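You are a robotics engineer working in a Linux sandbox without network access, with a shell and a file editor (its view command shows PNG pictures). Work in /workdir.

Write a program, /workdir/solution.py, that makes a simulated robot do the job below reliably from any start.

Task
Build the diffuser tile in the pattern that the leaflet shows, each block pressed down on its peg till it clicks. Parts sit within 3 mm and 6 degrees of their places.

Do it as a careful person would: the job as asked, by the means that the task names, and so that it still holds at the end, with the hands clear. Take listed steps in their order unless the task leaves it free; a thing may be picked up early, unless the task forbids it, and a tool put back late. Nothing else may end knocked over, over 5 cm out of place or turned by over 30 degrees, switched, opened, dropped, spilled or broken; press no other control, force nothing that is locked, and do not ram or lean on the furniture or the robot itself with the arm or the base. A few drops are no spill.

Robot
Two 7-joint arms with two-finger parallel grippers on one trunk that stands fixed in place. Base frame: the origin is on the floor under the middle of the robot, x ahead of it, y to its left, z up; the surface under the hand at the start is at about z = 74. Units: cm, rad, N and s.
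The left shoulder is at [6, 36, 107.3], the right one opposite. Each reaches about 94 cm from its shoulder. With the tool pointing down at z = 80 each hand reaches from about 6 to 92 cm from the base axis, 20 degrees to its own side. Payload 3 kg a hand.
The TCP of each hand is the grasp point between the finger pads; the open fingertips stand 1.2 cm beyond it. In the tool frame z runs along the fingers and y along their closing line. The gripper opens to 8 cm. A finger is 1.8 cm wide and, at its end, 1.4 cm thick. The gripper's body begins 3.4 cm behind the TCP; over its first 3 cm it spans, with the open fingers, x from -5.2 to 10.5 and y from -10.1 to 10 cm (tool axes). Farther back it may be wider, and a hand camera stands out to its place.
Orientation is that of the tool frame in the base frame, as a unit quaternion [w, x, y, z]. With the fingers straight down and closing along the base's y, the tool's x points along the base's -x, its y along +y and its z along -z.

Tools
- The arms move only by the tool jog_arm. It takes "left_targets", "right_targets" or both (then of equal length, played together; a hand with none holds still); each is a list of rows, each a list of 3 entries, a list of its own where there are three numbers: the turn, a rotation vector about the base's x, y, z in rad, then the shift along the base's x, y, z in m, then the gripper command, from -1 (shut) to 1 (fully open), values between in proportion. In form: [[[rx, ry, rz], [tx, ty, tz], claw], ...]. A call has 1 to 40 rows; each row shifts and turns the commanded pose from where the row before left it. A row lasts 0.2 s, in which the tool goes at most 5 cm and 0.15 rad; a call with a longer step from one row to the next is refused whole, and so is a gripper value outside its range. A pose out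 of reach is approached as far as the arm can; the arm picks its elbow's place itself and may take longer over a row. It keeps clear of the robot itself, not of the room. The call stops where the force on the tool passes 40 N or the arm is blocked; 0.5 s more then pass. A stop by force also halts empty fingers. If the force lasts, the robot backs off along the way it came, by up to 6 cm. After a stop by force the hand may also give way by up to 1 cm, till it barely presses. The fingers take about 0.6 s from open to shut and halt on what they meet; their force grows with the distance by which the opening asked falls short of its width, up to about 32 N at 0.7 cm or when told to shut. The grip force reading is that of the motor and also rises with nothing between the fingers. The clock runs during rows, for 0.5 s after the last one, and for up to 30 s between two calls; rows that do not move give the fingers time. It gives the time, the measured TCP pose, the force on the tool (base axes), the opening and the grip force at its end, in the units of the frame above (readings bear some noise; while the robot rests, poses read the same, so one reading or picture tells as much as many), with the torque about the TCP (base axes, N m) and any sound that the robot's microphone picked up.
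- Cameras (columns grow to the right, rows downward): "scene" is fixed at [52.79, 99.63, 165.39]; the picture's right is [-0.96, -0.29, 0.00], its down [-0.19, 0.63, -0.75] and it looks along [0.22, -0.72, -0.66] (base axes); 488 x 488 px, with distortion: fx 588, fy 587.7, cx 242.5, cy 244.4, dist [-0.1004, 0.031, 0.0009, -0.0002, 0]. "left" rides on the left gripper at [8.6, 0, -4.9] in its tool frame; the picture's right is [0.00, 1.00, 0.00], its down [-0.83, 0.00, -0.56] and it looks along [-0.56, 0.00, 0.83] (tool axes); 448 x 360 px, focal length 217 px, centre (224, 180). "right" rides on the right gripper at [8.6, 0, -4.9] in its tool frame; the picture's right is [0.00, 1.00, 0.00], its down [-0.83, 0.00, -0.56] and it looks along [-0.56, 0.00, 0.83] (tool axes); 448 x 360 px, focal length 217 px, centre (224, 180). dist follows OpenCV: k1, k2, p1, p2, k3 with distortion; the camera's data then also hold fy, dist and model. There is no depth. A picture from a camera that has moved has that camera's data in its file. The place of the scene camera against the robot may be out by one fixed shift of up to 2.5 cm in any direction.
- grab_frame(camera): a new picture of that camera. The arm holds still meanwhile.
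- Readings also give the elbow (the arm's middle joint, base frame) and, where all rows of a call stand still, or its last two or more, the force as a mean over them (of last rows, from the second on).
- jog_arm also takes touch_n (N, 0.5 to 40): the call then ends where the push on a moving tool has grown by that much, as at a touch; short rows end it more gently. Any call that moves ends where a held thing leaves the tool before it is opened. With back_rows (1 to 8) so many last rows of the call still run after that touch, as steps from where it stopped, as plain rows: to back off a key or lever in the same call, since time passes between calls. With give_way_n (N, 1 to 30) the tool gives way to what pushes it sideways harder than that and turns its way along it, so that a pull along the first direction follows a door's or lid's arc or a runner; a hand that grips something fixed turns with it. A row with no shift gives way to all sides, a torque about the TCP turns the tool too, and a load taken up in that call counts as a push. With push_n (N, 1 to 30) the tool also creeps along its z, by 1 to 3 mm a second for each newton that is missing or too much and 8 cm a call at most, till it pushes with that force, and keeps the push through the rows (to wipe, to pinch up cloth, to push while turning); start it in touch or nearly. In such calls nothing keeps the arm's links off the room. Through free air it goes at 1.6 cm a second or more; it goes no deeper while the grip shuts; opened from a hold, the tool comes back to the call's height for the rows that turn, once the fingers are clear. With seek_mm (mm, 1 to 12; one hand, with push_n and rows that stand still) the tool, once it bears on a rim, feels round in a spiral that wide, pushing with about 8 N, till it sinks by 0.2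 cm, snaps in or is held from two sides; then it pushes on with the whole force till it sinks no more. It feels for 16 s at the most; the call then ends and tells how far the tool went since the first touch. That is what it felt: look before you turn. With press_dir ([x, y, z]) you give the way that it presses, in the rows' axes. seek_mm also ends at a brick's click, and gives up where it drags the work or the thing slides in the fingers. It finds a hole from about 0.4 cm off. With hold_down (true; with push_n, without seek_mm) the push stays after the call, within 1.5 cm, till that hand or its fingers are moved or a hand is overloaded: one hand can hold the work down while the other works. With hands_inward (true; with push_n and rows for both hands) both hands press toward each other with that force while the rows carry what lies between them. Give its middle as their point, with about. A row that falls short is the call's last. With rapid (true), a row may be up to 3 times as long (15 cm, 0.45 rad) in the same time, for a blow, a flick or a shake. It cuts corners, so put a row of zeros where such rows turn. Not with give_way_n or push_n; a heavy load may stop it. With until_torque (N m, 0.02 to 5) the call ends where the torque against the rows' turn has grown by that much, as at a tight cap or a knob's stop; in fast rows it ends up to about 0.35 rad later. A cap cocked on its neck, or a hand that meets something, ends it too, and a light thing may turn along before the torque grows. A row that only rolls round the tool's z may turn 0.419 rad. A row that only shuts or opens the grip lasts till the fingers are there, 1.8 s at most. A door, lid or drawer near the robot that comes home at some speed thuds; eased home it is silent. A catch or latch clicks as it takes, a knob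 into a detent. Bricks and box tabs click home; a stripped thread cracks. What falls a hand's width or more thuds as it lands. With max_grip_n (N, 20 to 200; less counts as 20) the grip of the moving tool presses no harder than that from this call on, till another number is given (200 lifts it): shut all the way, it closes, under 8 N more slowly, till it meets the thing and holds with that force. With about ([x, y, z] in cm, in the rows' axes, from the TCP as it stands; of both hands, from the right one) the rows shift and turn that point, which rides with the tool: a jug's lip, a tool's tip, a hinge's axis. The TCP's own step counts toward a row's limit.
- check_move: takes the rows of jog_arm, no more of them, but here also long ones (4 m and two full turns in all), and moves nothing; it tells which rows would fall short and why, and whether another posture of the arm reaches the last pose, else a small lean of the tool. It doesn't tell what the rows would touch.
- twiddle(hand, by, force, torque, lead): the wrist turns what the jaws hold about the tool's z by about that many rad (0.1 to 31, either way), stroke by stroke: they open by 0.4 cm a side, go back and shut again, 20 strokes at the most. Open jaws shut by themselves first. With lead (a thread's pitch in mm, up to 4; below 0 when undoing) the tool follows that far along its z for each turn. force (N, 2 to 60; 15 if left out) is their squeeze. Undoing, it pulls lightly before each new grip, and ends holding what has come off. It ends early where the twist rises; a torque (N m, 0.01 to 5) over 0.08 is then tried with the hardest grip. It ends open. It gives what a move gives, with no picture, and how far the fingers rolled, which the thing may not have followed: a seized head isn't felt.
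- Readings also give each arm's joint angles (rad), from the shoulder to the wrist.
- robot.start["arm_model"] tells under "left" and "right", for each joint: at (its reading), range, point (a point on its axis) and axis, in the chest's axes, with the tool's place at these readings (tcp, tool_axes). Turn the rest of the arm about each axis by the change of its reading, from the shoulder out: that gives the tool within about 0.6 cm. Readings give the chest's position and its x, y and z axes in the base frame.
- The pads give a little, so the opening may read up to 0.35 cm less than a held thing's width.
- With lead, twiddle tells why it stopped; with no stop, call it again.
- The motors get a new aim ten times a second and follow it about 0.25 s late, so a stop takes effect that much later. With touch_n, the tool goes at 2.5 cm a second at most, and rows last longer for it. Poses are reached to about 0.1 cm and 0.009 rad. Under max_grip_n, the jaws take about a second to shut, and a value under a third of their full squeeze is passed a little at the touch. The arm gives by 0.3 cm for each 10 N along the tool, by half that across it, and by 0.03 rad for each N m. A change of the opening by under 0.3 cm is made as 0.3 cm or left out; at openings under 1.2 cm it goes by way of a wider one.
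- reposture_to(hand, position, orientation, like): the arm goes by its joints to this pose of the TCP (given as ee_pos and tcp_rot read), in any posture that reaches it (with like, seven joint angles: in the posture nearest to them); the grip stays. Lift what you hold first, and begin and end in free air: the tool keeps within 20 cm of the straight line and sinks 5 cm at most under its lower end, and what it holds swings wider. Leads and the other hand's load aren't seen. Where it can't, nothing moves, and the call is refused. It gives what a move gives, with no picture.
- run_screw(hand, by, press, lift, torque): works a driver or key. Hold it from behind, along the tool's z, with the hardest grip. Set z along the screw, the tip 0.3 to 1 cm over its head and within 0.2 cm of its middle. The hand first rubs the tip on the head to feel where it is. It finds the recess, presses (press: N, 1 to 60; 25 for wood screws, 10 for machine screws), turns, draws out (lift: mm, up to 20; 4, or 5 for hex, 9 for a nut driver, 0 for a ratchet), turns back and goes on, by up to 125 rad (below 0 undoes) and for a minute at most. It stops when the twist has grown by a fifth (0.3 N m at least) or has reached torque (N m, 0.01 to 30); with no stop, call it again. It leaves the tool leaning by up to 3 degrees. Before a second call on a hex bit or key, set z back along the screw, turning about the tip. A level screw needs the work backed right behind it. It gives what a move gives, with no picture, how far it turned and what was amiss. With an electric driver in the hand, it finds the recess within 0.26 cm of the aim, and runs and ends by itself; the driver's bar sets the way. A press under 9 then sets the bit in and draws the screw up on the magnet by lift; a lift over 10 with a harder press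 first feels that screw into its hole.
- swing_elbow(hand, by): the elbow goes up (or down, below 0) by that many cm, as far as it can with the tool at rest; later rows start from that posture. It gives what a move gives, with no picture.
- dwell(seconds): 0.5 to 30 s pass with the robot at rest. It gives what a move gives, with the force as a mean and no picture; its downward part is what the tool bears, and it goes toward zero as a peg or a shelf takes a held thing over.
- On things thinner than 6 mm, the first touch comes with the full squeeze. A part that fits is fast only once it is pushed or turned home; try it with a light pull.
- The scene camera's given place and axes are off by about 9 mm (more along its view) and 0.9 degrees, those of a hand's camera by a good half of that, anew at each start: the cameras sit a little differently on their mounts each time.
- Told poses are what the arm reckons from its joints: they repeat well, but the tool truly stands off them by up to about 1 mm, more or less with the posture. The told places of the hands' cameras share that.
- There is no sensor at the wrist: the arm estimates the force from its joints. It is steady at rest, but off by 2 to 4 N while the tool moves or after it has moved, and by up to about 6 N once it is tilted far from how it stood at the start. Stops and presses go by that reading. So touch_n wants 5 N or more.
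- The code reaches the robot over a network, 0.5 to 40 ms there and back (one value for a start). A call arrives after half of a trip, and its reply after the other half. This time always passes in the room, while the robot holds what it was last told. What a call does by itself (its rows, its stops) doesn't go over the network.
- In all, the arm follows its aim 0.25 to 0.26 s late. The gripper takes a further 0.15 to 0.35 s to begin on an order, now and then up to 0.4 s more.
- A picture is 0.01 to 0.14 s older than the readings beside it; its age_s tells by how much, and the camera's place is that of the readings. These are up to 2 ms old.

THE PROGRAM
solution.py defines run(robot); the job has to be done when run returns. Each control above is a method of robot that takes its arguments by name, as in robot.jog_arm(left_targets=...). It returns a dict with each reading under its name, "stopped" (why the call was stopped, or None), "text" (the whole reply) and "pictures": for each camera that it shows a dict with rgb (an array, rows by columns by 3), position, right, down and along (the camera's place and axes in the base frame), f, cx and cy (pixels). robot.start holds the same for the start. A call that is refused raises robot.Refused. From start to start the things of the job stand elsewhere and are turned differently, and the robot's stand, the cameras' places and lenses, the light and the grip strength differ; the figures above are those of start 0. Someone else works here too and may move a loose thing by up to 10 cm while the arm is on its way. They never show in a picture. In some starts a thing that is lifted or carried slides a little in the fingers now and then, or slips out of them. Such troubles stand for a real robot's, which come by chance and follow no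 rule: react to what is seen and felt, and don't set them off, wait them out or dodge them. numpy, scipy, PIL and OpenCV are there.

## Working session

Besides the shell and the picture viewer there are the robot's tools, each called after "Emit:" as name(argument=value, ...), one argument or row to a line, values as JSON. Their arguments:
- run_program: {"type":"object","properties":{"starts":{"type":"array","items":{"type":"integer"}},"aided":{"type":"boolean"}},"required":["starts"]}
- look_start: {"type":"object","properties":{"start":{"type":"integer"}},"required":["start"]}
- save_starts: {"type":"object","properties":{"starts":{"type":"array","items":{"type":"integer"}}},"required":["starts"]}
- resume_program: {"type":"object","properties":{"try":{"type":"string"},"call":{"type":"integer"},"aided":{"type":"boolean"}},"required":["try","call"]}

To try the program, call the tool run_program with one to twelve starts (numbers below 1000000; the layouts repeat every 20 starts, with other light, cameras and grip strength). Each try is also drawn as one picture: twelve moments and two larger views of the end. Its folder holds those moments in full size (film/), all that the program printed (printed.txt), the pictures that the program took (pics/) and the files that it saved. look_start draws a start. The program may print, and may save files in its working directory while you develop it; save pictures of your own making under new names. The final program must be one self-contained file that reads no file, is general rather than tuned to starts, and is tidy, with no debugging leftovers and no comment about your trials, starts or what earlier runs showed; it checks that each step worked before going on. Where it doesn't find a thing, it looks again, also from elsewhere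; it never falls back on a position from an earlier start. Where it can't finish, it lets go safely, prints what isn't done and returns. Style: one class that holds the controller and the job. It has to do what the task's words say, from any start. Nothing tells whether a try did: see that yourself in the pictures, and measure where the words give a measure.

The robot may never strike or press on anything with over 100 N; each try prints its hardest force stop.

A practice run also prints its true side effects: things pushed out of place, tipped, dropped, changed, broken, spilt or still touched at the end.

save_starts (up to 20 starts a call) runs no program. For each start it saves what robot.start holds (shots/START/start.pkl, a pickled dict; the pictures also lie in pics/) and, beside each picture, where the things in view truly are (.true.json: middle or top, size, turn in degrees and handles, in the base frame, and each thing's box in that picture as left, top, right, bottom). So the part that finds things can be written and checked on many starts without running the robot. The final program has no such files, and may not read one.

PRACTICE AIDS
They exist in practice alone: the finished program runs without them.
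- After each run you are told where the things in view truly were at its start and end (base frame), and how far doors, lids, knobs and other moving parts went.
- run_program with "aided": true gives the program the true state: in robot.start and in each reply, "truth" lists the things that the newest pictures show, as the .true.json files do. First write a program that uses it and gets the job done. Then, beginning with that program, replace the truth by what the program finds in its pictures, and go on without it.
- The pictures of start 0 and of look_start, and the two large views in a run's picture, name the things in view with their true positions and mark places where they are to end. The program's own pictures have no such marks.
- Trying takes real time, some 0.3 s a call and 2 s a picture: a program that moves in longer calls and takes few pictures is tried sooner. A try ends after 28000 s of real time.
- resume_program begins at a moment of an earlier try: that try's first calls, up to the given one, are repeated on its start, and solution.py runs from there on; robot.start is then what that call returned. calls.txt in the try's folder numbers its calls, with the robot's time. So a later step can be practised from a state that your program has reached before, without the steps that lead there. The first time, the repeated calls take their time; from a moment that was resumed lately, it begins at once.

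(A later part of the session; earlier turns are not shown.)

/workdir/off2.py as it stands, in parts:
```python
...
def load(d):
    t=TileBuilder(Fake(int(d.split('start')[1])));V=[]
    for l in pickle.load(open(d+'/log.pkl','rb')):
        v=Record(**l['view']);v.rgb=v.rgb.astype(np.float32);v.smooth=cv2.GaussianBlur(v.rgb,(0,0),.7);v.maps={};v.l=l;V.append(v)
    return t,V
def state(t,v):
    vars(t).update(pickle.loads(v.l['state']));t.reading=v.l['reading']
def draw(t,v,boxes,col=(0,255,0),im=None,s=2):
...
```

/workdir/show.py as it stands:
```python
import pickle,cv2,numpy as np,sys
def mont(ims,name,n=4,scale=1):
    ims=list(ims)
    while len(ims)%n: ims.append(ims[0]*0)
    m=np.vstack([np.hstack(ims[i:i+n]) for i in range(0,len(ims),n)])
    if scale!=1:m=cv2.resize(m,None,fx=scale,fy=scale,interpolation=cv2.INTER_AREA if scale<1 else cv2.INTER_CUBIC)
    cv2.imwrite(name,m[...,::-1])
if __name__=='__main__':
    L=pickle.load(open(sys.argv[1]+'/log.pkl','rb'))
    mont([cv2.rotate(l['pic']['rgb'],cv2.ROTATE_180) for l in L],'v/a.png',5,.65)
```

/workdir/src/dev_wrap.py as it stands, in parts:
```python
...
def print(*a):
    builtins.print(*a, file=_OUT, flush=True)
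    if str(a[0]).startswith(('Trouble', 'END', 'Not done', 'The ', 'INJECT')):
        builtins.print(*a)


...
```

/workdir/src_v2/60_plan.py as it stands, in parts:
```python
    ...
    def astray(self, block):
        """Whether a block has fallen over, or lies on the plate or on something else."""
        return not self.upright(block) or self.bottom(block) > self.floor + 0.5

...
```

Emit:
run_program(
  starts=[20,21,22,23,24,25,26,27],
  aided=true,
)

```text
start 20: the program ran to its end; ended at 613 s after 357 calls; force stops 1, the hardest at 41 N; side effects: none; picture: runs/011_start20/film.png
truly, at the start (base frame, cm): tall walnut block middle [82.5, 26.5, 81.1], turned -97.0 degrees; tall walnut block middle [82.5, -4.5, 81.1], turned -90.0 degrees; tall walnut block middle [82.5, 33.8, 81.1], turned -92.0 degrees; long oak block middle [82.5, -11.8, 79.8], turned -95.0 degrees; long oak block middle [73.5, 26.5, 79.8], turned -86.0 degrees; long oak block middle [73.5, -4.5, 79.8], turned -89.0 degrees; long oak block middle [73.5, 33.8, 79.8], turned -85.0 degrees; medium cedar block middle [73.5, -11.8, 78.6], turned -87.0 degrees; medium cedar block middle [73.5, 41.0, 78.6], turned -97.0 degrees; medium cedar block middle [73.5, -19.0, 78.6], turned -89.0 degrees; medium cedar block middle [64.5, 26.5, 78.6], turned -93.0 degrees; short birch block middle [64.5, -4.5, 77.3], turned -98.0 degrees; short birch block middle [64.5, 33.8, 77.3], turned -95.0 degrees; short birch block middle [64.5, -11.8, 77.3], turned -94.0 degrees; short birch block middle [64.5, 41.0, 77.3], turned -91.0 degrees; blue patch plug middle [80.2, -29.4, 74.7], turned 0.0 degrees
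truly, at the end (base frame, cm): tall walnut block middle [81.5, 17.4, 82.9], turned -90.0 degrees; tall walnut block middle [77.2, 4.5, 82.9], turned -90.0 degrees; tall walnut block middle [72.9, 13.1, 82.9], turned 0.0 degrees; long oak block middle [68.6, 4.5, 81.7], turned -91.0 degrees; long oak block middle [77.2, 13.1, 81.7], turned 180.0 degrees; long oak block middle [81.5, 8.8, 81.7], turned -90.0 degrees; medium cedar block middle [72.9, 8.8, 80.4], turned 0.0 degrees; medium cedar block middle [81.5, 4.5, 80.4], turned -90.0 degrees; medium cedar block middle [77.2, 17.4, 80.4], turned -90.0 degrees; short birch block middle [81.5, 13.1, 79.2], turned -90.0 degrees; short birch block middle [72.9, 17.4, 79.2], turned -180.0 degrees; short birch block middle [72.9, 4.5, 79.2], turned 180.0 degrees
The tile is built.
END seated 15 calls 357 views 57 real 762 cpu 27

start 21: the program ran to its end; ended at 901 s after 509 calls; force stops 0; side effects: none; picture: runs/011_start21/film.png
truly, at the start (base frame, cm): tall walnut block middle [82.5, 26.5, 81.1], turned -97.0 degrees; tall walnut block middle [82.5, -4.5, 81.1], turned -90.0 degrees; tall walnut block middle [82.5, 33.8, 81.1], turned -92.0 degrees; long oak block middle [82.5, -11.8, 79.8], turned -95.0 degrees; long oak block middle [73.5, 26.5, 79.8], turned -86.0 degrees; long oak block middle [73.5, -4.5, 79.8], turned -89.0 degrees; long oak block middle [73.5, 33.8, 79.8], turned -85.0 degrees; medium cedar block middle [73.5, -11.8, 78.6], turned -87.0 degrees; medium cedar block middle [73.5, 41.0, 78.6], turned -97.0 degrees; medium cedar block middle [73.5, -19.0, 78.6], turned -89.0 degrees; medium cedar block middle [64.5, 26.5, 78.6], turned -93.0 degrees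; short birch block middle [64.5, -4.5, 77.3], turned -98.0 degrees; short birch block middle [64.5, 33.8, 77.3], turned -95.0 degrees; short birch block middle [64.5, -11.8, 77.3], turned -94.0 degrees; short birch block middle [64.5, 41.0, 77.3], turned -91.0 degrees; red patch plug middle [80.2, 51.4, 74.7], turned -180.0 degrees
truly, at the end (base frame, cm): tall walnut block middle [82.5, 26.5, 81.1], turned -97.0 degrees; tall walnut block middle [82.5, -4.5, 81.1], turned -90.0 degrees; tall walnut block middle [82.5, 33.8, 81.1], turned -92.0 degrees; long oak block middle [68.6, 4.6, 81.7], turned -90.0 degrees; long oak block middle [73.5, 26.5, 79.8], turned -86.0 degrees; long oak block middle [77.8, 10.8, 82.1], turned -164.0 degrees; long oak block middle [73.5, 33.8, 79.8], turned -85.0 degrees; medium cedar block middle [72.9, 8.9, 80.4], turned 0.0 degrees; medium cedar block middle [81.5, 4.6, 80.4], turned -90.0 degrees; medium cedar block middle [68.6, 13.2, 80.4], turned -90.0 degrees; medium cedar block middle [77.2, 17.5, 80.4], turned -90.0 degrees; short birch block middle [72.9, 17.5, 79.2], turned 0.0 degrees; short birch block middle [81.5, 13.2, 79.2], turned -90.0 degrees; short birch block middle [68.6, 8.9, 79.2], turned 0.0 degrees; short birch block middle [72.9, 4.6, 79.2], turned -90.0 degrees
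Trouble: a birch block is no longer where it was
INJECT drop at [69.76  9.29 83.59] row 9 of 14
Trouble: a block slipped out of the fingers
INJECT drop at [80.13  6.48 93.1 ] row 9 of 11
Trouble: a block slipped out of the fingers
Trouble: a oak block cannot be reached
Trouble: a oak block cannot be reached
Trouble: a oak block cannot be reached
Trouble: a oak block cannot be reached
Trouble: a oak block cannot be reached
Trouble: a oak block cannot be reached
Not done: a oak block cannot be reached.  Blocks still to be seated: 0 birch, 0 cedar, 3 oak, 3 walnut.
END seated 9 calls 509 views 155 real 971 cpu 125

start 22: the program ran to its end; ended at 1406 s after 765 calls; force stops 0; side effects: none; picture: runs/011_start22/film.png
truly, at the start (base frame, cm): tall walnut block middle [82.5, 26.5, 81.1], turned -97.0 degrees; tall walnut block middle [82.5, -4.5, 81.1], turned -90.0 degrees; tall walnut block middle [82.5, 33.8, 81.1], turned -92.0 degrees; long oak block middle [82.5, -11.8, 79.8], turned -95.0 degrees; long oak block middle [73.5, 26.5, 79.8], turned -86.0 degrees; long oak block middle [73.5, -4.5, 79.8], turned -89.0 degrees; long oak block middle [73.5, 33.8, 79.8], turned -85.0 degrees; medium cedar block middle [73.5, -11.8, 78.6], turned -87.0 degrees; medium cedar block middle [73.5, 41.0, 78.6], turned -97.0 degrees; medium cedar block middle [73.5, -19.0, 78.6], turned -89.0 degrees; medium cedar block middle [64.5, 26.5, 78.6], turned -93.0 degrees; short birch block middle [64.5, -4.5, 77.3], turned -98.0 degrees; short birch block middle [64.5, 33.8, 77.3], turned -95.0 degrees; short birch block middle [64.5, -11.8, 77.3], turned -94.0 degrees; short birch block middle [64.5, 41.0, 77.3], turned -91.0 degrees; blue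 patch plug middle [80.2, -29.4, 74.7], turned 0.0 degrees
truly, at the end (base frame, cm): tall walnut block middle [72.8, 13.1, 82.9], turned -1.0 degrees; tall walnut block middle [77.1, 4.5, 82.9], turned -91.0 degrees; tall walnut block middle [81.4, 17.4, 82.9], turned -90.0 degrees; long oak block middle [68.5, 4.5, 81.7], turned -90.0 degrees; long oak block middle [81.4, 8.8, 81.7], turned -90.0 degrees; long oak block middle [77.1, 13.1, 81.7], turned -91.0 degrees; long oak block middle [68.5, 17.4, 81.7], turned -90.0 degrees; medium cedar block middle [72.8, 8.8, 80.4], turned -90.0 degrees; medium cedar block middle [81.4, 4.5, 80.4], turned -90.0 degrees; medium cedar block middle [68.5, 13.1, 80.4], turned -90.0 degrees; medium cedar block middle [77.1, 17.4, 80.4], turned -91.0 degrees; short birch block middle [68.5, 8.8, 79.2], turned -90.0 degrees; short birch block middle [81.4, 13.1, 79.2], turned -90.0 degrees; short birch block middle [72.8, 17.4, 79.2], turned 90.0 degrees; short birch block middle [72.8, 4.5, 79.2], turned 180.0 degrees; reel deck rewind button middle [54.0, 77.5, 89.4], slid to -0.0 (shut 0.0, open 0.2)
truly, parts that move: reel deck rewind button slides from 0 (shut) to 2 (open) mm: -0 at the start, -0 to -0 on the way, -0 at the end
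Trouble: a block slipped out of the fingers
Trouble: a block slipped out of the fingers
INJECT drop at [ 59.29 -15.4   89.84] row 2 of 17
Trouble: a block slipped out of the fingers
INJECT drop at [67.84 14.8  92.56] row 15 of 17
Trouble: a block slipped out of the fingers
INJECT drop at [71.03 21.91 90.72] row 4 of 7
Trouble: a block slipped out of the fingers
The tile is built.
END seated 15 calls 765 views 203 real 1597 cpu 196

start 23: the program ran to its end; ended at 779 s after 452 calls; force stops 0; side effects: none; picture: runs/011_start23/film.png
truly, at the start (base frame, cm): tall walnut block middle [82.5, 26.5, 81.1], turned -97.0 degrees; tall walnut block middle [82.5, -4.5, 81.1], turned -90.0 degrees; tall walnut block middle [82.5, 33.8, 81.1], turned -92.0 degrees; long oak block middle [82.5, -11.8, 79.8], turned -95.0 degrees; long oak block middle [73.5, 26.5, 79.8], turned -86.0 degrees; long oak block middle [73.5, -4.5, 79.8], turned -89.0 degrees; long oak block middle [73.5, 33.8, 79.8], turned -85.0 degrees; medium cedar block middle [73.5, -11.8, 78.6], turned -87.0 degrees; medium cedar block middle [73.5, 41.0, 78.6], turned -97.0 degrees; medium cedar block middle [73.5, -19.0, 78.6], turned -89.0 degrees; medium cedar block middle [64.5, 26.5, 78.6], turned -93.0 degrees; short birch block middle [64.5, -4.5, 77.3], turned -98.0 degrees; short birch block middle [64.5, 33.8, 77.3], turned -95.0 degrees; short birch block middle [64.5, -11.8, 77.3], turned -94.0 degrees; short birch block middle [64.5, 41.0, 77.3], turned -91.0 degrees; diffuser back plate middle [75.0, 11.0, 77.2], turned -90.0 degrees
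truly, at the end (base frame, cm): tall walnut block middle [81.4, 17.5, 82.9], turned -90.0 degrees; tall walnut block middle [77.1, 4.6, 82.9], turned -90.0 degrees; tall walnut block middle [72.8, 13.2, 82.9], turned 0.0 degrees; long oak block middle [68.5, 4.6, 81.7], turned -90.0 degrees; long oak block middle [77.1, 13.2, 81.7], turned -180.0 degrees; long oak block middle [81.4, 8.9, 81.7], turned -90.0 degrees; long oak block middle [68.5, 17.5, 81.7], turned 180.0 degrees; medium cedar block middle [72.8, 8.9, 80.4], turned 0.0 degrees; medium cedar block middle [81.4, 4.6, 80.4], turned -90.0 degrees; medium cedar block middle [68.5, 13.2, 80.4], turned -90.0 degrees; medium cedar block middle [77.1, 17.5, 80.4], turned -180.0 degrees; short birch block middle [68.5, 8.9, 79.2], turned -90.0 degrees; short birch block middle [81.4, 13.2, 79.2], turned -90.0 degrees; short birch block middle [72.8, 17.5, 79.2], turned -179.0 degrees; short birch block middle [72.8, 4.6, 79.2], turned 180.0 degrees; reel deck rewind button middle [54.0, 77.5, 89.4], slid to -0.0 (shut 0.0, open 0.2)
truly, parts that move: reel deck speed knob turns from 0 (shut) to 60 (open) degrees: 0 at the start, 0 to 0 on the way, 0 at the end; reel deck rewind button slides from 0 (shut) to 2 (open) mm: -0 at the start, -0 to -0 on the way, -0 at the end
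Trouble: a block slipped out of the fingers
INJECT drop at [ 73.43 -11.73  85.59] row 1 of 18
Trouble: a block slipped out of the fingers
The tile is built.
END seated 15 calls 452 views 98 real 879 cpu 70

start 24: the program ran to its end; ended at 1143 s after 631 calls; force stops 0; side effects: none; picture: runs/011_start24/film.png
truly, at the start (base frame, cm): tall walnut block middle [82.5, 26.5, 81.1], turned -97.0 degrees; tall walnut block middle [82.5, -4.5, 81.1], turned -90.0 degrees; tall walnut block middle [82.5, 33.8, 81.1], turned -92.0 degrees; long oak block middle [82.5, -11.8, 79.8], turned -95.0 degrees; long oak block middle [73.5, 26.5, 79.8], turned -86.0 degrees; long oak block middle [73.5, -4.5, 79.8], turned -89.0 degrees; long oak block middle [73.5, 33.8, 79.8], turned -85.0 degrees; medium cedar block middle [73.5, -11.8, 78.6], turned -87.0 degrees; medium cedar block middle [73.5, 41.0, 78.6], turned -97.0 degrees; medium cedar block middle [73.5, -19.0, 78.6], turned -89.0 degrees; medium cedar block middle [64.5, 26.5, 78.6], turned -93.0 degrees; short birch block middle [64.5, -4.5, 77.3], turned -98.0 degrees; short birch block middle [64.5, 33.8, 77.3], turned -95.0 degrees; short birch block middle [64.5, -11.8, 77.3], turned -94.0 degrees; short birch block middle [64.5, 41.0, 77.3], turned -91.0 degrees
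truly, at the end (base frame, cm): tall walnut block middle [81.5, 17.4, 82.9], turned -90.0 degrees; tall walnut block middle [77.2, 4.6, 82.9], turned -90.0 degrees; tall walnut block middle [72.9, 13.2, 82.9], turned 0.0 degrees; long oak block middle [68.6, 4.6, 81.7], turned 0.0 degrees; long oak block middle [77.2, 13.2, 81.7], turned 180.0 degrees; long oak block middle [68.6, 17.5, 81.7], turned 0.0 degrees; long oak block middle [81.5, 8.8, 81.7], turned -90.0 degrees; medium cedar block middle [72.9, 8.9, 80.4], turned 0.0 degrees; medium cedar block middle [81.5, 4.5, 80.4], turned -90.0 degrees; medium cedar block middle [68.6, 13.2, 80.4], turned -90.0 degrees; medium cedar block middle [77.2, 17.5, 80.4], turned -90.0 degrees; short birch block middle [68.6, 8.9, 79.2], turned -90.0 degrees; short birch block middle [81.5, 13.1, 79.2], turned -92.0 degrees; short birch block middle [72.9, 17.5, 79.2], turned 180.0 degrees; short birch block middle [72.9, 4.6, 79.2], turned -180.0 degrees; reel deck rewind button middle [54.0, 77.5, 89.4], slid to -0.0 (shut 0.0, open 0.2)
truly, parts that move: reel deck speed knob turns from 0 (shut) to 60 (open) degrees: 0 at the start, 0 to 0 on the way, 0 at the end; reel deck rewind button slides from 0 (shut) to 2 (open) mm: -0 at the start, -0 to -0 on the way, -0 at the end
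Trouble: a birch block is no longer where it was
Trouble: a block slipped out of the fingers
Trouble: a block slipped out of the fingers
Trouble: a block slipped out of the fingers
Trouble: a block slipped out of the fingers
The tile is built.
END seated 15 calls 631 views 168 real 1290 cpu 156

start 25: the program ran to its end; ended at 582 s after 346 calls; force stops 0; side effects: none; picture: runs/011_start25/film.png
truly, at the start (base frame, cm): tall walnut block middle [82.5, 26.5, 81.1], turned -97.0 degrees; tall walnut block middle [82.5, -4.5, 81.1], turned -90.0 degrees; tall walnut block middle [82.5, 33.8, 81.1], turned -92.0 degrees; long oak block middle [82.5, -11.8, 79.8], turned -95.0 degrees; long oak block middle [73.5, 26.5, 79.8], turned -86.0 degrees; long oak block middle [73.5, -4.5, 79.8], turned -89.0 degrees; long oak block middle [73.5, 33.8, 79.8], turned -85.0 degrees; medium cedar block middle [73.5, -11.8, 78.6], turned -87.0 degrees; medium cedar block middle [73.5, 41.0, 78.6], turned -97.0 degrees; medium cedar block middle [73.5, -19.0, 78.6], turned -89.0 degrees; medium cedar block middle [64.5, 26.5, 78.6], turned -93.0 degrees; short birch block middle [64.5, -4.5, 77.3], turned -98.0 degrees; short birch block middle [64.5, 33.8, 77.3], turned -95.0 degrees; short birch block middle [64.5, -11.8, 77.3], turned -94.0 degrees; short birch block middle [64.5, 41.0, 77.3], turned -91.0 degrees; blue patch plug middle [80.2, -29.4, 74.7], turned 0.0 degrees
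truly, at the end (base frame, cm): tall walnut block middle [81.5, 17.5, 82.9], turned -90.0 degrees; tall walnut block middle [77.2, 4.6, 82.9], turned -90.0 degrees; tall walnut block middle [72.9, 13.2, 82.9], turned 1.0 degrees; long oak block middle [68.6, 4.6, 81.7], turned -180.0 degrees; long oak block middle [68.6, 17.5, 81.7], turned -180.0 degrees; long oak block middle [81.5, 8.9, 81.7], turned -90.0 degrees; long oak block middle [77.2, 13.2, 81.7], turned -180.0 degrees; medium cedar block middle [72.9, 8.9, 80.4], turned 0.0 degrees; medium cedar block middle [81.5, 4.6, 80.4], turned -90.0 degrees; medium cedar block middle [68.6, 13.2, 80.4], turned -90.0 degrees; medium cedar block middle [77.2, 17.5, 80.4], turned -90.0 degrees; short birch block middle [68.6, 8.9, 79.2], turned -90.0 degrees; short birch block middle [81.5, 13.2, 79.2], turned -90.0 degrees; short birch block middle [72.9, 17.5, 79.2], turned -180.0 degrees; short birch block middle [72.9, 4.6, 79.2], turned -180.0 degrees
The tile is built.
END seated 15 calls 346 views 56 real 706 cpu 27

start 26: the program ran to its end; ended at 1172 s after 648 calls; force stops 0; side effects: none; picture: runs/011_start26/film.png
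truly, at the start (base frame, cm): tall walnut block middle [82.5, 26.5, 81.1], turned -97.0 degrees; tall walnut block middle [82.5, -4.5, 81.1], turned -90.0 degrees; tall walnut block middle [82.5, 33.8, 81.1], turned -92.0 degrees; long oak block middle [82.5, -11.8, 79.8], turned -95.0 degrees; long oak block middle [73.5, 26.5, 79.8], turned -86.0 degrees; long oak block middle [73.5, -4.5, 79.8], turned -89.0 degrees; long oak block middle [73.5, 33.8, 79.8], turned -85.0 degrees; medium cedar block middle [73.5, -11.8, 78.6], turned -87.0 degrees; medium cedar block middle [73.5, 41.0, 78.6], turned -97.0 degrees; medium cedar block middle [73.5, -19.0, 78.6], turned -89.0 degrees; medium cedar block middle [64.5, 26.5, 78.6], turned -93.0 degrees; short birch block middle [64.5, -4.5, 77.3], turned -98.0 degrees; short birch block middle [64.5, 33.8, 77.3], turned -95.0 degrees; short birch block middle [64.5, -11.8, 77.3], turned -94.0 degrees; short birch block middle [64.5, 41.0, 77.3], turned -91.0 degrees; red patch plug middle [80.2, 51.4, 74.7], turned 180.0 degrees
truly, at the end (base frame, cm): tall walnut block middle [81.5, 17.4, 82.9], turned -90.0 degrees; tall walnut block middle [77.2, 4.5, 82.9], turned -90.0 degrees; tall walnut block middle [72.9, 13.1, 82.9], turned 0.0 degrees; long oak block middle [68.6, 4.5, 81.7], turned -90.0 degrees; long oak block middle [68.6, 17.4, 81.7], turned -91.0 degrees; long oak block middle [81.5, 8.8, 81.7], turned -90.0 degrees; long oak block middle [77.2, 13.1, 81.7], turned 180.0 degrees; medium cedar block middle [72.9, 8.8, 80.4], turned 0.0 degrees; medium cedar block middle [81.5, 4.5, 80.4], turned 90.0 degrees; medium cedar block middle [68.6, 13.1, 80.4], turned -90.0 degrees; medium cedar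 block middle [77.2, 17.4, 80.4], turned -90.0 degrees; short birch block middle [68.6, 8.8, 79.2], turned -90.0 degrees; short birch block middle [81.5, 13.1, 79.2], turned -90.0 degrees; short birch block middle [72.9, 17.4, 79.2], turned 180.0 degrees; short birch block middle [72.9, 4.5, 79.2], turned 180.0 degrees
Trouble: a block slipped out of the fingers
Trouble: a block slipped out of the fingers
Trouble: a block slipped out of the fingers
Trouble: a block slipped out of the fingers
Trouble: a block slipped out of the fingers
The tile is built.
END seated 15 calls 648 views 178 real 1328 cpu 160

start 27: the program ran to its end; ended at 1157 s after 658 calls; force stops 0; side effects: none; picture: runs/011_start27/film.png
truly, at the start (base frame, cm): tall walnut block middle [82.5, 26.5, 81.1], turned -97.0 degrees; tall walnut block middle [82.5, -4.5, 81.1], turned -90.0 degrees; tall walnut block middle [82.5, 33.8, 81.1], turned -92.0 degrees; long oak block middle [82.5, -11.8, 79.8], turned -95.0 degrees; long oak block middle [73.5, 26.5, 79.8], turned -86.0 degrees; long oak block middle [73.5, -4.5, 79.8], turned -89.0 degrees; long oak block middle [73.5, 33.8, 79.8], turned -85.0 degrees; medium cedar block middle [73.5, -11.8, 78.6], turned -87.0 degrees; medium cedar block middle [73.5, 41.0, 78.6], turned -97.0 degrees; medium cedar block middle [73.5, -19.0, 78.6], turned -89.0 degrees; medium cedar block middle [64.5, 26.5, 78.6], turned -93.0 degrees; short birch block middle [64.5, -4.5, 77.3], turned -98.0 degrees; short birch block middle [64.5, 33.8, 77.3], turned -95.0 degrees; short birch block middle [64.5, -11.8, 77.3], turned -94.0 degrees; short birch block middle [64.5, 41.0, 77.3], turned -91.0 degrees; blue patch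 plug middle [80.2, -29.4, 74.7], turned 0.0 degrees
truly, at the end (base frame, cm): tall walnut block middle [82.5, 26.5, 81.1], turned -97.0 degrees; tall walnut block middle [82.5, -4.5, 81.1], turned -90.0 degrees; tall walnut block middle [82.5, 33.8, 81.1], turned -92.0 degrees; long oak block middle [68.6, 4.6, 81.7], turned 90.0 degrees; long oak block middle [68.6, 17.5, 81.7], turned 180.0 degrees; long oak block middle [81.5, 8.9, 81.7], turned -180.0 degrees; long oak block middle [77.3, 8.5, 80.2], turned -180.0 degrees; medium cedar block middle [72.9, 8.9, 80.4], turned 0.0 degrees; medium cedar block middle [81.5, 4.6, 80.4], turned -90.0 degrees; medium cedar block middle [68.6, 13.2, 80.4], turned -90.0 degrees; medium cedar block middle [77.2, 17.5, 80.4], turned -90.0 degrees; short birch block middle [68.6, 8.9, 79.2], turned -90.0 degrees; short birch block middle [81.5, 13.2, 79.2], turned -90.0 degrees; short birch block middle [72.9, 17.5, 79.2], turned -180.0 degrees; short birch block middle [72.9, 4.6, 79.2], turned -180.0 degrees
INJECT drop at [64.46 33.78 86.24] row 2 of 17
Trouble: a block slipped out of the fingers
INJECT drop at [ 82.6  -11.75  90.79] row 2 of 17
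Trouble: a block slipped out of the fingers
INJECT drop at [ 82.61 -11.81  94.25] row 4 of 18
Trouble: a block slipped out of the fingers
INJECT drop at [60.18 -3.4  85.51] row 1 of 13
Trouble: a block slipped out of the fingers
INJECT drop at [76.81 15.02 94.62] row 14 of 16
Trouble: a block slipped out of the fingers
Trouble: a oak block cannot be reached
Trouble: a oak block cannot be reached
Trouble: a oak block cannot be reached
Trouble: a oak block cannot be reached
Trouble: a oak block cannot be reached
Trouble: a oak block cannot be reached
Not done: a oak block cannot be reached.  Blocks still to be seated: 0 birch, 0 cedar, 1 oak, 3 walnut.
END seated 11 calls 658 views 201 real 1252 cpu 166
```

```bash
cd /workdir && for n in 22 23 24 26; do echo == $n; grep -n -B2 -A12 "left the tool" runs/011_start$n/trace.txt | grep -E "left the tool|truth" | cut -c1-150 | awk '/left the tool/{print;n=0;next}{if(n++<1)print}'; done; grep -n "STOP" runs/011_start*/trace.txt | grep -v "left the tool" | cut -c1-230 | awk 'NR%6==1' | head -20
```

```text
== 22
149-        truth: short birch block [67.7, -1.1, 77.3] yaw -127.0 tilt 0
150:      #91 t160 l 17r  [69.03  3.74 86.39] F [ 0.   0.3 -0.5] w 0.0 23.9 STOP stopped in row 9 (left hand): the held thing left the tool; the comma
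294:      #174 t318 l 3r  [67.72 -1.05 83.83] F [ 1.1  0.  -0.6] w 0.0 24.4 STOP stopped in row 3 (left hand): the held thing left the tool; the comma
== 23
278-        truth: medium cedar block [60.2, -3.5, 78.6] yaw -176.0 tilt 0
279:      #158 t258 l 18r  [62.96  0.15 88.33] F [ 3.6 -1.1 -0.2] w 3.0 0.0 STOP stopped in row 6 (left hand): the held thing left the tool; the comma
== 24
322:      #182 t326 l 17r  [64.41 34.07 89.16] F [ 0.9 -0.3  0.1] w 0.0 22.7 STOP stopped in row 4 (left hand): the held thing left the tool; the comm
407-        truth: short birch block [81.3, 13.5, 79.9] yaw -90.0 tilt 11
408:      #234 t426 l 17r  [81.42 13.42 84.25] F [ 0.6 -1.4  0.2] w 0.0 23.2 STOP stopped in row 17 (left hand): the held thing left the tool; the com
660-        truth: long oak block [73.8, -4.4, 79.9] yaw -90.0 tilt 1
661:      #372 t668 l 17r  [73.54 -4.37 92.24] F [ 0.8 -0.6 -0.2] w 3.0 0.1 STOP stopped in row 4 (left hand): the held thing left the tool; the comma
665-        truth: long oak block [73.8, -4.5, 79.8] yaw -90.0 tilt 0
== 26
169:      #103 t169 l 5r {'touch_n': 8} [72.84 17.43 82.84] F [1.6 0.8 1.6] w 1.48 0.0 STOP stopped in row 1 (left hand): the held thing left the tool
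300:      #178 t306 l 16r  [63.91 22.16 85.25] F [ 0.3  1.4 -0.7] w 0.04 0.0 STOP stopped in row 4 (left hand): the held thing left the tool; the comm
411-        truth: short birch block [81.4, 13.1, 79.3] yaw -91.0 tilt 0
412:      #245 t427 l 1r  [81.46 13.12 83.75] F [1.1 2.2 0.8] w 0.0 19.3 STOP stopped in row 1 (left hand): the held thing left the tool; the commande
630-        truth: medium cedar block [74.5, 47.1, 76.9] yaw 90.0 tilt 111
631:      #367 t634 l 23r  [74.96 34.32 94.24] F [ 0.9  1.1 -1.8] w 0.0 28.2 STOP stopped in row 8 (left hand): the held thing left the tool; the comm
754-        truth: medium cedar block [58.8, -4.5, 77.6] yaw 13.0 tilt 90
755:      #448 t789 l 28r  [59.92 -4.28 81.44] F [ 0.3  0.6 -2.3] w 0.0 29.0 STOP stopped in row 5 (left hand): the held thing left the tool; the comm
runs/011_start20/trace.txt:86:      #57 t97 l 14r {'touch_n': 6} [73.61 26.58 85.43] F [ 1.3 -0.4  1. ] w 0.0 23.1 STOP stopped in row 11 (left hand): the force on the tool changed by as much as was asked; the  
runs/011_start20/trace.txt:234:      #135 t235 l 17r {'touch_n': 6} [59.77 -4.15 80.85] F [-0.2 -0.2  4.1] w 4.02 30.1 STOP stopped in row 8 (left hand): the force on the tool changed by as much as was asked; the c 
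runs/011_start21/trace.txt:299:      #182 t349 l 17r {'touch_n': 6} [59.52  0.28 78.26] F [-0.2  0.   0.4] w 3.99 39.9 STOP stopped in row 8 (left hand): the force on the tool changed by as much as was asked; the c 
runs/011_start22/trace.txt:452:      #262 t480 l 5r {'touch_n': 8} [81.33 13.22 81.96] F [ 1.8  1.  -1.3] w 3.93 30.5 STOP stopped in row 5 (left hand): the force on the tool changed by as much as was asked; the c 
runs/011_start22/trace.txt:1072:      #639 t1183 l 17r {'touch_n': 6} [59.41 26.1  78.13] F [-0.7 -0.5  4.8] w 4.0 31.1 STOP stopped in row 8 (left hand): the force on the tool changed by as much as was asked; the c 
runs/011_start23/trace.txt:532:      #310 t539 l 5r {'push_n': 10, 'press_dir': [0, 0, -1], 'seek_mm': 4} [81.21  4.56 82.77] F [ 2.7  1.  -0.6] w 4.01 39.1 STOP stopped in row 5 (left hand): it sank and bears again, or is held fr
runs/011_start24/trace.txt:488:      #282 t514 l 5r {'touch_n': 8} [81.52 13.32 83.13] F [ 1.4 -0.2  0. ] w 0.0 21.0 STOP stopped in row 5 (left hand): the force on the tool changed by as much as was asked; the c 
runs/011_start25/trace.txt:342:      #191 t317 r 5r {'push_n': 10, 'press_dir': [0, 0, -1], 'seek_mm': 4} [68.57 13.29 82.61] F [-2.  -2.1  1. ] w 4.0 29.2 STOP stopped in row 5 (right hand): it sank and bears again, or is held fr
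runs/011_start26/trace.txt:1082:      #625 t1114 l 20r {'touch_n': 8} [81.64 17.49 88.81] F [ 2.   2.4 -1.6] w 4.0 36.8 STOP stopped in row 20 (left hand): the force on the tool changed by as much as was asked; the  
runs/011_start27/trace.txt:702:      #407 t728 l 17r {'touch_n': 6} [59.57 -3.5  81.46] F [ 0.  -1.  -0.2] w 4.0 38.6 STOP stopped in row 10 (left hand): the force on the tool changed by as much as was asked; the  
```

```bash
cd /workdir && cat > t17.py <<'E'
from off2 import *
ims=[]
for n in (21,27):
    t,V=load(f'runs/011_start{n}');state(t,V[-1]);b=[b for b in t.loose if t.astray(b)][0];print(b.centre,b.rotation.round(2).tolist(),[x for x in V[-1].l['truth'] if x.get('tilt',0)>3])
    ims+=[draw(t,v,[b],s=1) for v in V[-6:-2]]
mont(ims,'v/a.png')
E
python t17.py
```

```text
[77.81 10.75 82.07] [[-0.78, -0.6, -0.2], [-0.12, -0.17, 0.98], [-0.62, 0.78, 0.06]] [{'name': 'long oak block', 'centre': [77.8, 10.8, 82.1], 'size': [4.0, 4.0, 8.5], 'yaw': -164.0, 'tilt': 86, 'foot_top_z': [79.0, 85.2]}]
[77.24  8.57 80.09] [[-1.0, -0.0, 0.01], [-0.01, -0.19, -0.98], [0.0, -0.98, 0.19]] [{'name': 'long oak block', 'centre': [77.3, 8.5, 80.2], 'size': [4.0, 4.0, 8.5], 'yaw': -180.0, 'tilt': 79, 'foot_top_z': [77.4, 83.0]}]
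```

View /workdir/v/a.png

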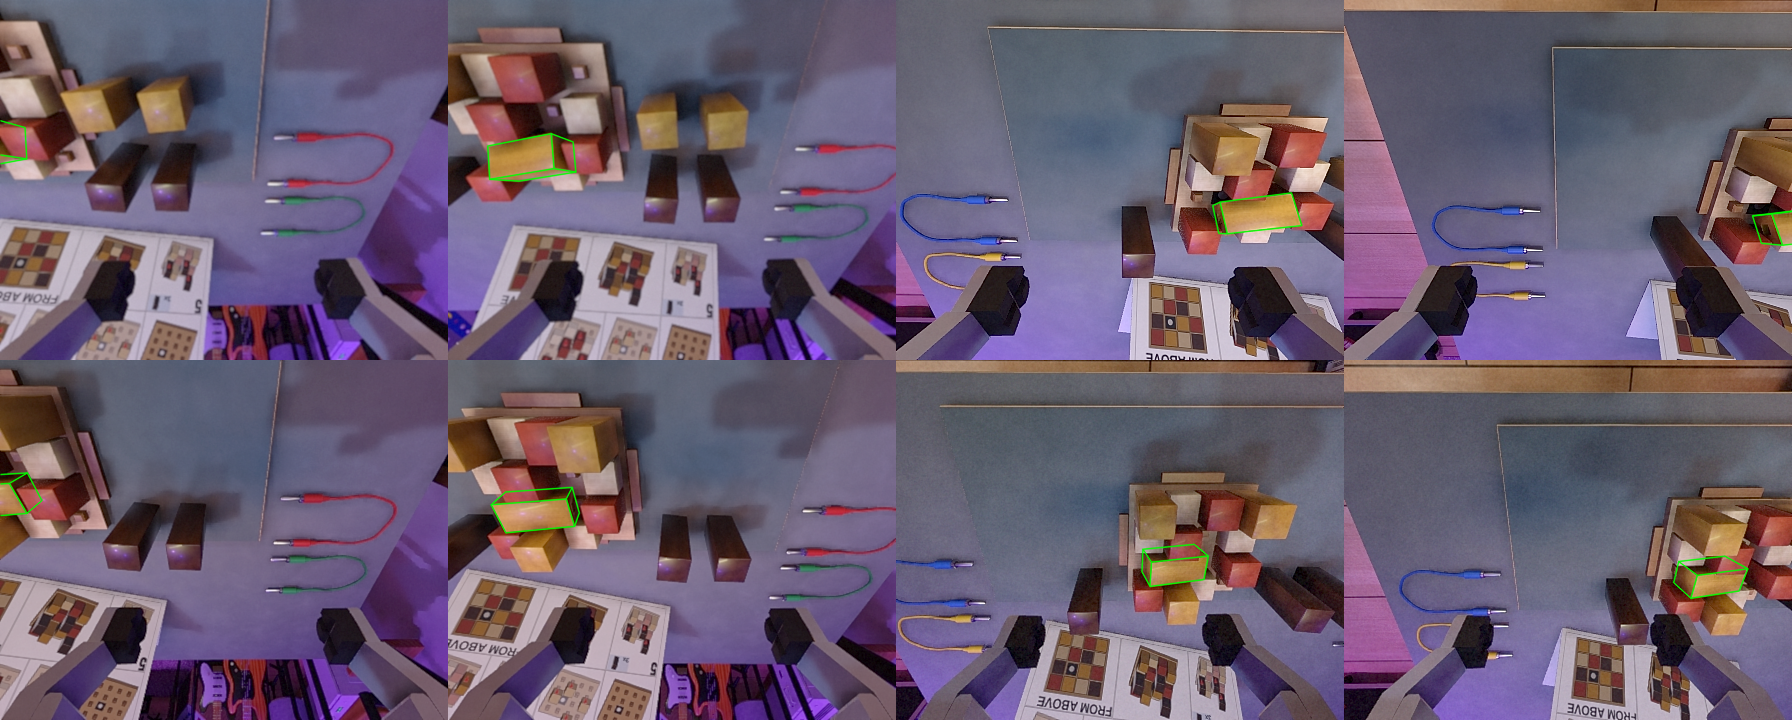

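```bash
cd /workdir && cat > t18.py <<'E'
import sys,glob,re,pickle,numpy as np
from types import SimpleNamespace
for d in sorted(glob.glob(sys.argv[1])):
    L=pickle.load(open(d+'/log.pkl','rb'));out=[]
    txt=open(d+'/trace.txt').read()
    for seg in txt.split('>> take ')[1:]:
        kind=re.search(r'block=<(\w+)',seg)[1];m=re.search(r'held=<\w+ \[([^\]]*)\]',seg);c=np.array(m[1].split(),float)
        head=seg.split('>> recover')[0]
        ts=[int(x) for x in re.findall(r'#\d+ t(\d+) .* w (?:3\.[89]\d?|4\.\d+) [2-4]\d',head)]
        s=kind[0]+('' if 'cell=(' in seg.split('\n')[0] else '*')
        if 'INJECT' in head:s+='I'
        elif 'slipped' in head:s+='SLIP(%d)'%(int(re.findall(r'#\d+ t(\d+)',head)[-1])-ts[0])
        elif 'TROUBLE' in head:s+='T'
        if 'seek_mm' in head:s+='s'
        if '>> tamp' in head:s+='t'
        if 'STOP' in head and 'passed' in head:s+='F'
        out.append(s)
    print(d[-7:],' '.join(out))
E
python t18.py 'runs/011_*'; sed -n 395,408p runs/011_start24/trace.txt | cut -c1-200;  sed -n 155,170p runs/011_start26/trace.txt | cut -c1-200; grep -n "41\.\|passed" runs/011_start20/trace.txt | grep STOP | cut -c1-300
```

```text
start20 b*t b*s b*s c* b*stF c* c* c*t c* o* o*t o*t o*t w* w* w*
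start21 b*T b*I b* b* b* b*t c* b* c* c* c* c* o* o*I
start22 b* b*SLIP(4) b* o* b*SLIP(1) b* c* b*st c* c*t c* c*s o*I o*I o* o* o* o* o*I w* o* o* o* o* w* w* w*
start23 b* b* b*t c* b* c*SLIP(3) c* c*t c*I c*s c* o* o*t o*t o* w* w* w*
start24 b*T b* b*s b* c* b*SLIP(2) b*SLIP(5) c* c*t c*t c* o*SLIP(2) o* o*SLIP(8) o* o* o* o*t w* w*t w*
start25 b*t b*t b*t c* b* c* c*s c*t c* o* o* o* o* w*t w* w*
start26 b* b*SLIP(7) b* c*SLIP(2) c* b*SLIP(6) c*t c*t c* c*SLIP(3) c* c*SLIP(3) c* c* o* o* o* o* w* w*s w*
start27 b* b*s b*t c* b*I b*t c* c* c* c* o*I o* o*I o* o*I o* o* o*I
   examine <views=[6 items] solids=[15 items] depths=[6 items]> <birch [64.3  34.09 77.41] yaw-6.9 z[ 0.01 -0.02  1.  ] support=0.78 score=0.31> -> <birch [64.39 34.06 77.3 ] yaw-6.2 z[-0. -0.  1.]> (
      <birch [64.39 34.06 77.3 ] yaw-6.2 z[-0. -0.  1.]>
>> take <block=<birch [64.39 34.06 77.3 ] yaw-6.2 z[-0. -0.  1.]> hand=left held=<birch [0.13 0.   1.44] yaw0.0 z[-0.09  0.   -1.  ]> quarter=0 cell=[3, 2]>
      #228 t416 l 25r  [64.38 34.02 83.18] F [ 0.6  0.3 -1. ] w 7.99 0.2  
      #229 t418 l 1r  [64.39 34.04 83.18] F [ 0.3  0.2 -0.8] w 5.58 0.0  
      #230 look left view 74
   check_block <view 74> <birch [64.43 34.05 77.3 ] yaw-6.3 z[ 0. -0.  1.]> -> None (0.3s)
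   settle left ([64.43 34.05 83.18] yaw-6 ax[ 0.09 -0.01 -1.  ]) -> True (0.0s)
      #231 t420 l 9r {'touch_n': 8} [64.4  34.04 78.8 ] F [0.8 0.  0.2] w 5.58 0.0  
      #232 t421 l 1r  [64.39 34.04 78.8 ] F [0.7 0.2 0. ] w 3.93 29.8  
      #233 t422 l 1r  [64.35 34.03 80.28] F [ 0.5 -0.1  0.2] w 3.93 30.3  
>> mount_block left [3, 2]
        truth: short birch block [81.3, 13.5, 79.9] yaw -90.0 tilt 11
      #234 t426 l 17r  [81.42 13.42 84.25] F [ 0.6 -1.4  0.2] w 0.0 23.2 STOP stopped in row 17 (left hand): the held thing left the tool; the commanded pose is now the 
      #98 t162 l 1r  [ 64.75 -11.6   80.2 ] F [ 1.5  1.8 -1.4] w 3.93 36.7  
>> mount_block left [1, 3]
        truth: short birch block [73.0, 17.4, 82.3] yaw -180.0 tilt 1
      #99 t166 l 17r  [73.01 17.33 83.64] F [1.2 1.  0.5] w 3.93 37.0  
      #100 look left view 30
   check_held <view 30> -> True (0.3s)
   refine_plate <view 30> -> 0.94 (0.0s)
     plate <plate [75.07 11.   77.39] yaw-0.2 z[0. 0. 1.]> 
        truth: short birch block [72.8, 17.6, 81.7] yaw -180.0 tilt 1
      #101 t167 l 1r  [72.89 17.56 83.07] F [ 0.6 -0.1  1.5] w 3.93 36.9  
        truth: short birch block [72.8, 17.4, 79.3] yaw -180.0 tilt 0
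      #102 t168 l 1r  [72.82 17.44 83.08] F [0.6 0.6 2.1] w 3.95 0.0  
   settle left ([72.86 17.46 83.07] yaw-90 ax[-0. -0. -1.]) -> True (0.0s)
>> find_peg left ([72.86 17.46 80.57] yaw-90 ax[-0. -0. -1.])
      #103 t169 l 5r {'touch_n': 8} [72.84 17.43 82.84] F [1.6 0.8 1.6] w 1.48 0.0 STOP stopped in row 1 (left hand): the held thing left the tool; the commanded pose is now the  
!! TROUBLE a block slipped out of the fingers
277:      #158 t275 l 21r  [82.75 13.12 82.38] F [ 0.4 -1.7  2.3] w 0.9 2.5 STOP stopped in row 12 (left hand): the force on the tool passed its limit at 41 N (the reading ['heard: snap']
```

```bash
cd /workdir && sed -n 255,280p runs/011_start20/trace.txt | cut -c1-210; for n in 20 21 22 23 24 25 26 27; do awk -v n=$n '/>> tamp/{f=1;s=n" "$3" "$4$5;next} f&&/#/{ if($0~/push_n|21r/){match($0,/push_n.: [0-9]+/);s=s" "(RSTART?substr($0,RSTART+9,RLENGTH-9):"slide")}; if($0~/snap/){s=s" SNAP"} } f&&/>>|END/{print s;f=0}' runs/011_start$n/trace.txt; done | tr '\n' ';'
```

```text
   settle left ([81.55 13.09 82.97] yaw0 ax[ 0.09  0.   -1.  ]) -> True (0.0s)
>> find_peg left ([81.55 13.09 80.47] yaw0 ax[ 0.09  0.   -1.  ])
        truth: short birch block [81.4, 13.1, 80.2] yaw -90.0 tilt 0
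      #147 t255 l 7r {'touch_n': 8} [81.61 13.16 81.69] F [ 0.3  0.1 -0.1] w 3.94 30.1 STOP stopped in row 7 (left hand): the force on the tool changed by as much as was asked; the c 
        truth: short birch block [81.4, 13.1, 79.3] yaw -90.0 tilt 1
      #148 t260 l 5r {'push_n': 10, 'press_dir': [0, 0, -1], 'seek_mm': 4} [81.53 13.14 80.77] F [ 2.  -0.1  1. ] w 3.94 29.9 STOP stopped in row 5 (left hand): it sank and bears again, or is held from two side
   find_peg -> True (0.0s)
      #149 t262 l 5r {'push_n': 10, 'press_dir': [0, 0, -1]} [81.58 13.13 80.72] F [-3.1  1.6 10.6] w 3.94 29.9  
        truth: short birch block [81.5, 13.1, 79.2] yaw -90.0 tilt 0
      #150 t263 l 5r {'push_n': 20, 'press_dir': [0, 0, -1]} [81.61 13.15 80.67] F [-3.7  2.1 19.2] w 3.94 30.3  
   press left [10, 20] -> False (0.0s)
      #151 t265 l 1r  [81.59 13.15 80.71] F [ 0.4 -0.2  1.8] w 4.95 0.0  
      #152 t266 l 3r  [81.54 13.13 83.4 ] F [ 0.  -1.2  0.4] w 4.95 0.1  
>> tamp left [3, 2]
      #153 t268 l 1r  [81.54 13.12 83.42] F [ 0.  -1.1  0.7] w 0.0 22.0  
      #154 t268 l 1r  [82.33 13.15 83.43] F [-1.1 -1.2 -0.3] w 0.0 21.6  
      #155 t269 l 2r {'touch_n': 8} [82.41 13.15 82.49] F [ 0.4 -0.4  2.2] w 0.0 21.9  
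        truth: short birch block [81.5, 13.1, 79.2] yaw -90.0 tilt 2
      #156 t271 l 5r {'push_n': 15, 'press_dir': [0, 0, -1]} [82.52 13.18 82.42] F [-0.5  1.1 15.1] w 0.0 22.0  
        truth: short birch block [81.5, 13.1, 79.2] yaw -90.0 tilt 3
      #157 t272 l 5r {'push_n': 30, 'press_dir': [0, 0, -1]} [82.57 13.17 82.39] F [-6.8  3.  30.1] w 0.0 21.7  
   press left [15, 30] -> False (0.0s)
      #158 t275 l 21r  [82.75 13.12 82.38] F [ 0.4 -1.7  2.3] w 0.9 2.5 STOP stopped in row 12 (left hand): the force on the tool passed its limit at 41 N (the reading ['heard: snap']
      #159 t276 l 3r  [82.68 13.14 87.31] F [ 0.3 -0.9  0.6] w 0.0 0.0  
      #160 t278 l 1r  [82.67 13.14 87.3 ] F [ 0.2 -1.   0.6] w 4.88 0.1  
   mount_block -> True (0.4s)
20 left [0,1] 15 30 SNAP;20 left [3,2] 15 30 slide SNAP;20 right [1,1] 15 30 SNAP;20 left [3,1] 15 30 SNAP;20 left [0,3] 15 30 SNAP;20 left [2,2] 15 30 SNAP;21 left [1,0] 15 30 SNAP;22 left [3,2] 15 30 SNAP;22 right [0,2] 15 30 SNAP;23 left [1,0] 15 30 SNAP;23 right [0,2] 15 30 SNAP;23 left [3,1] 15 30 SNAP;23 left [0,3] 15 30 SNAP;24 left [3,2] 15 30 SNAP;24 right [0,2] 15 30 SNAP;24 left [3,0] 15 30 SNAP;24 left [3,1] 15 30 SNAP;24 left [3,3] 15 30 SNAP;25 left [0,1] 15 30 SNAP;25 left [1,3] 15 30 SNAP;25 left [1,0] 15 30 SNAP;25 right [1,1] 15 30 SNAP;25 left [1,2] 15 30 SNAP;26 left [1,3] 15 SNAP;26 left [3,2] 15 30 SNAP;26 left [2,3] 15 30 SNAP;26 right [0,2] 15 30 SNAP;27 left [1,0] 15 30 SNAP;27 left [3,2] 15 SNAP;
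```

```bash
which gcc cc g++ clang tcc; pip list 2>/dev/null | tr -s ' ' | tr '\n' ';'
```

```text
which: no gcc in (/usr/local/sbin:/usr/local/bin:/usr/sbin:/usr/bin:/sbin:/bin)
which: no cc in (/usr/local/sbin:/usr/local/bin:/usr/sbin:/usr/bin:/sbin:/bin)
which: no g++ in (/usr/local/sbin:/usr/local/bin:/usr/sbin:/usr/bin:/sbin:/bin)
which: no clang in (/usr/local/sbin:/usr/local/bin:/usr/sbin:/usr/bin:/sbin:/bin)
which: no tcc in (/usr/local/sbin:/usr/local/bin:/usr/sbin:/usr/bin:/sbin:/bin)
```

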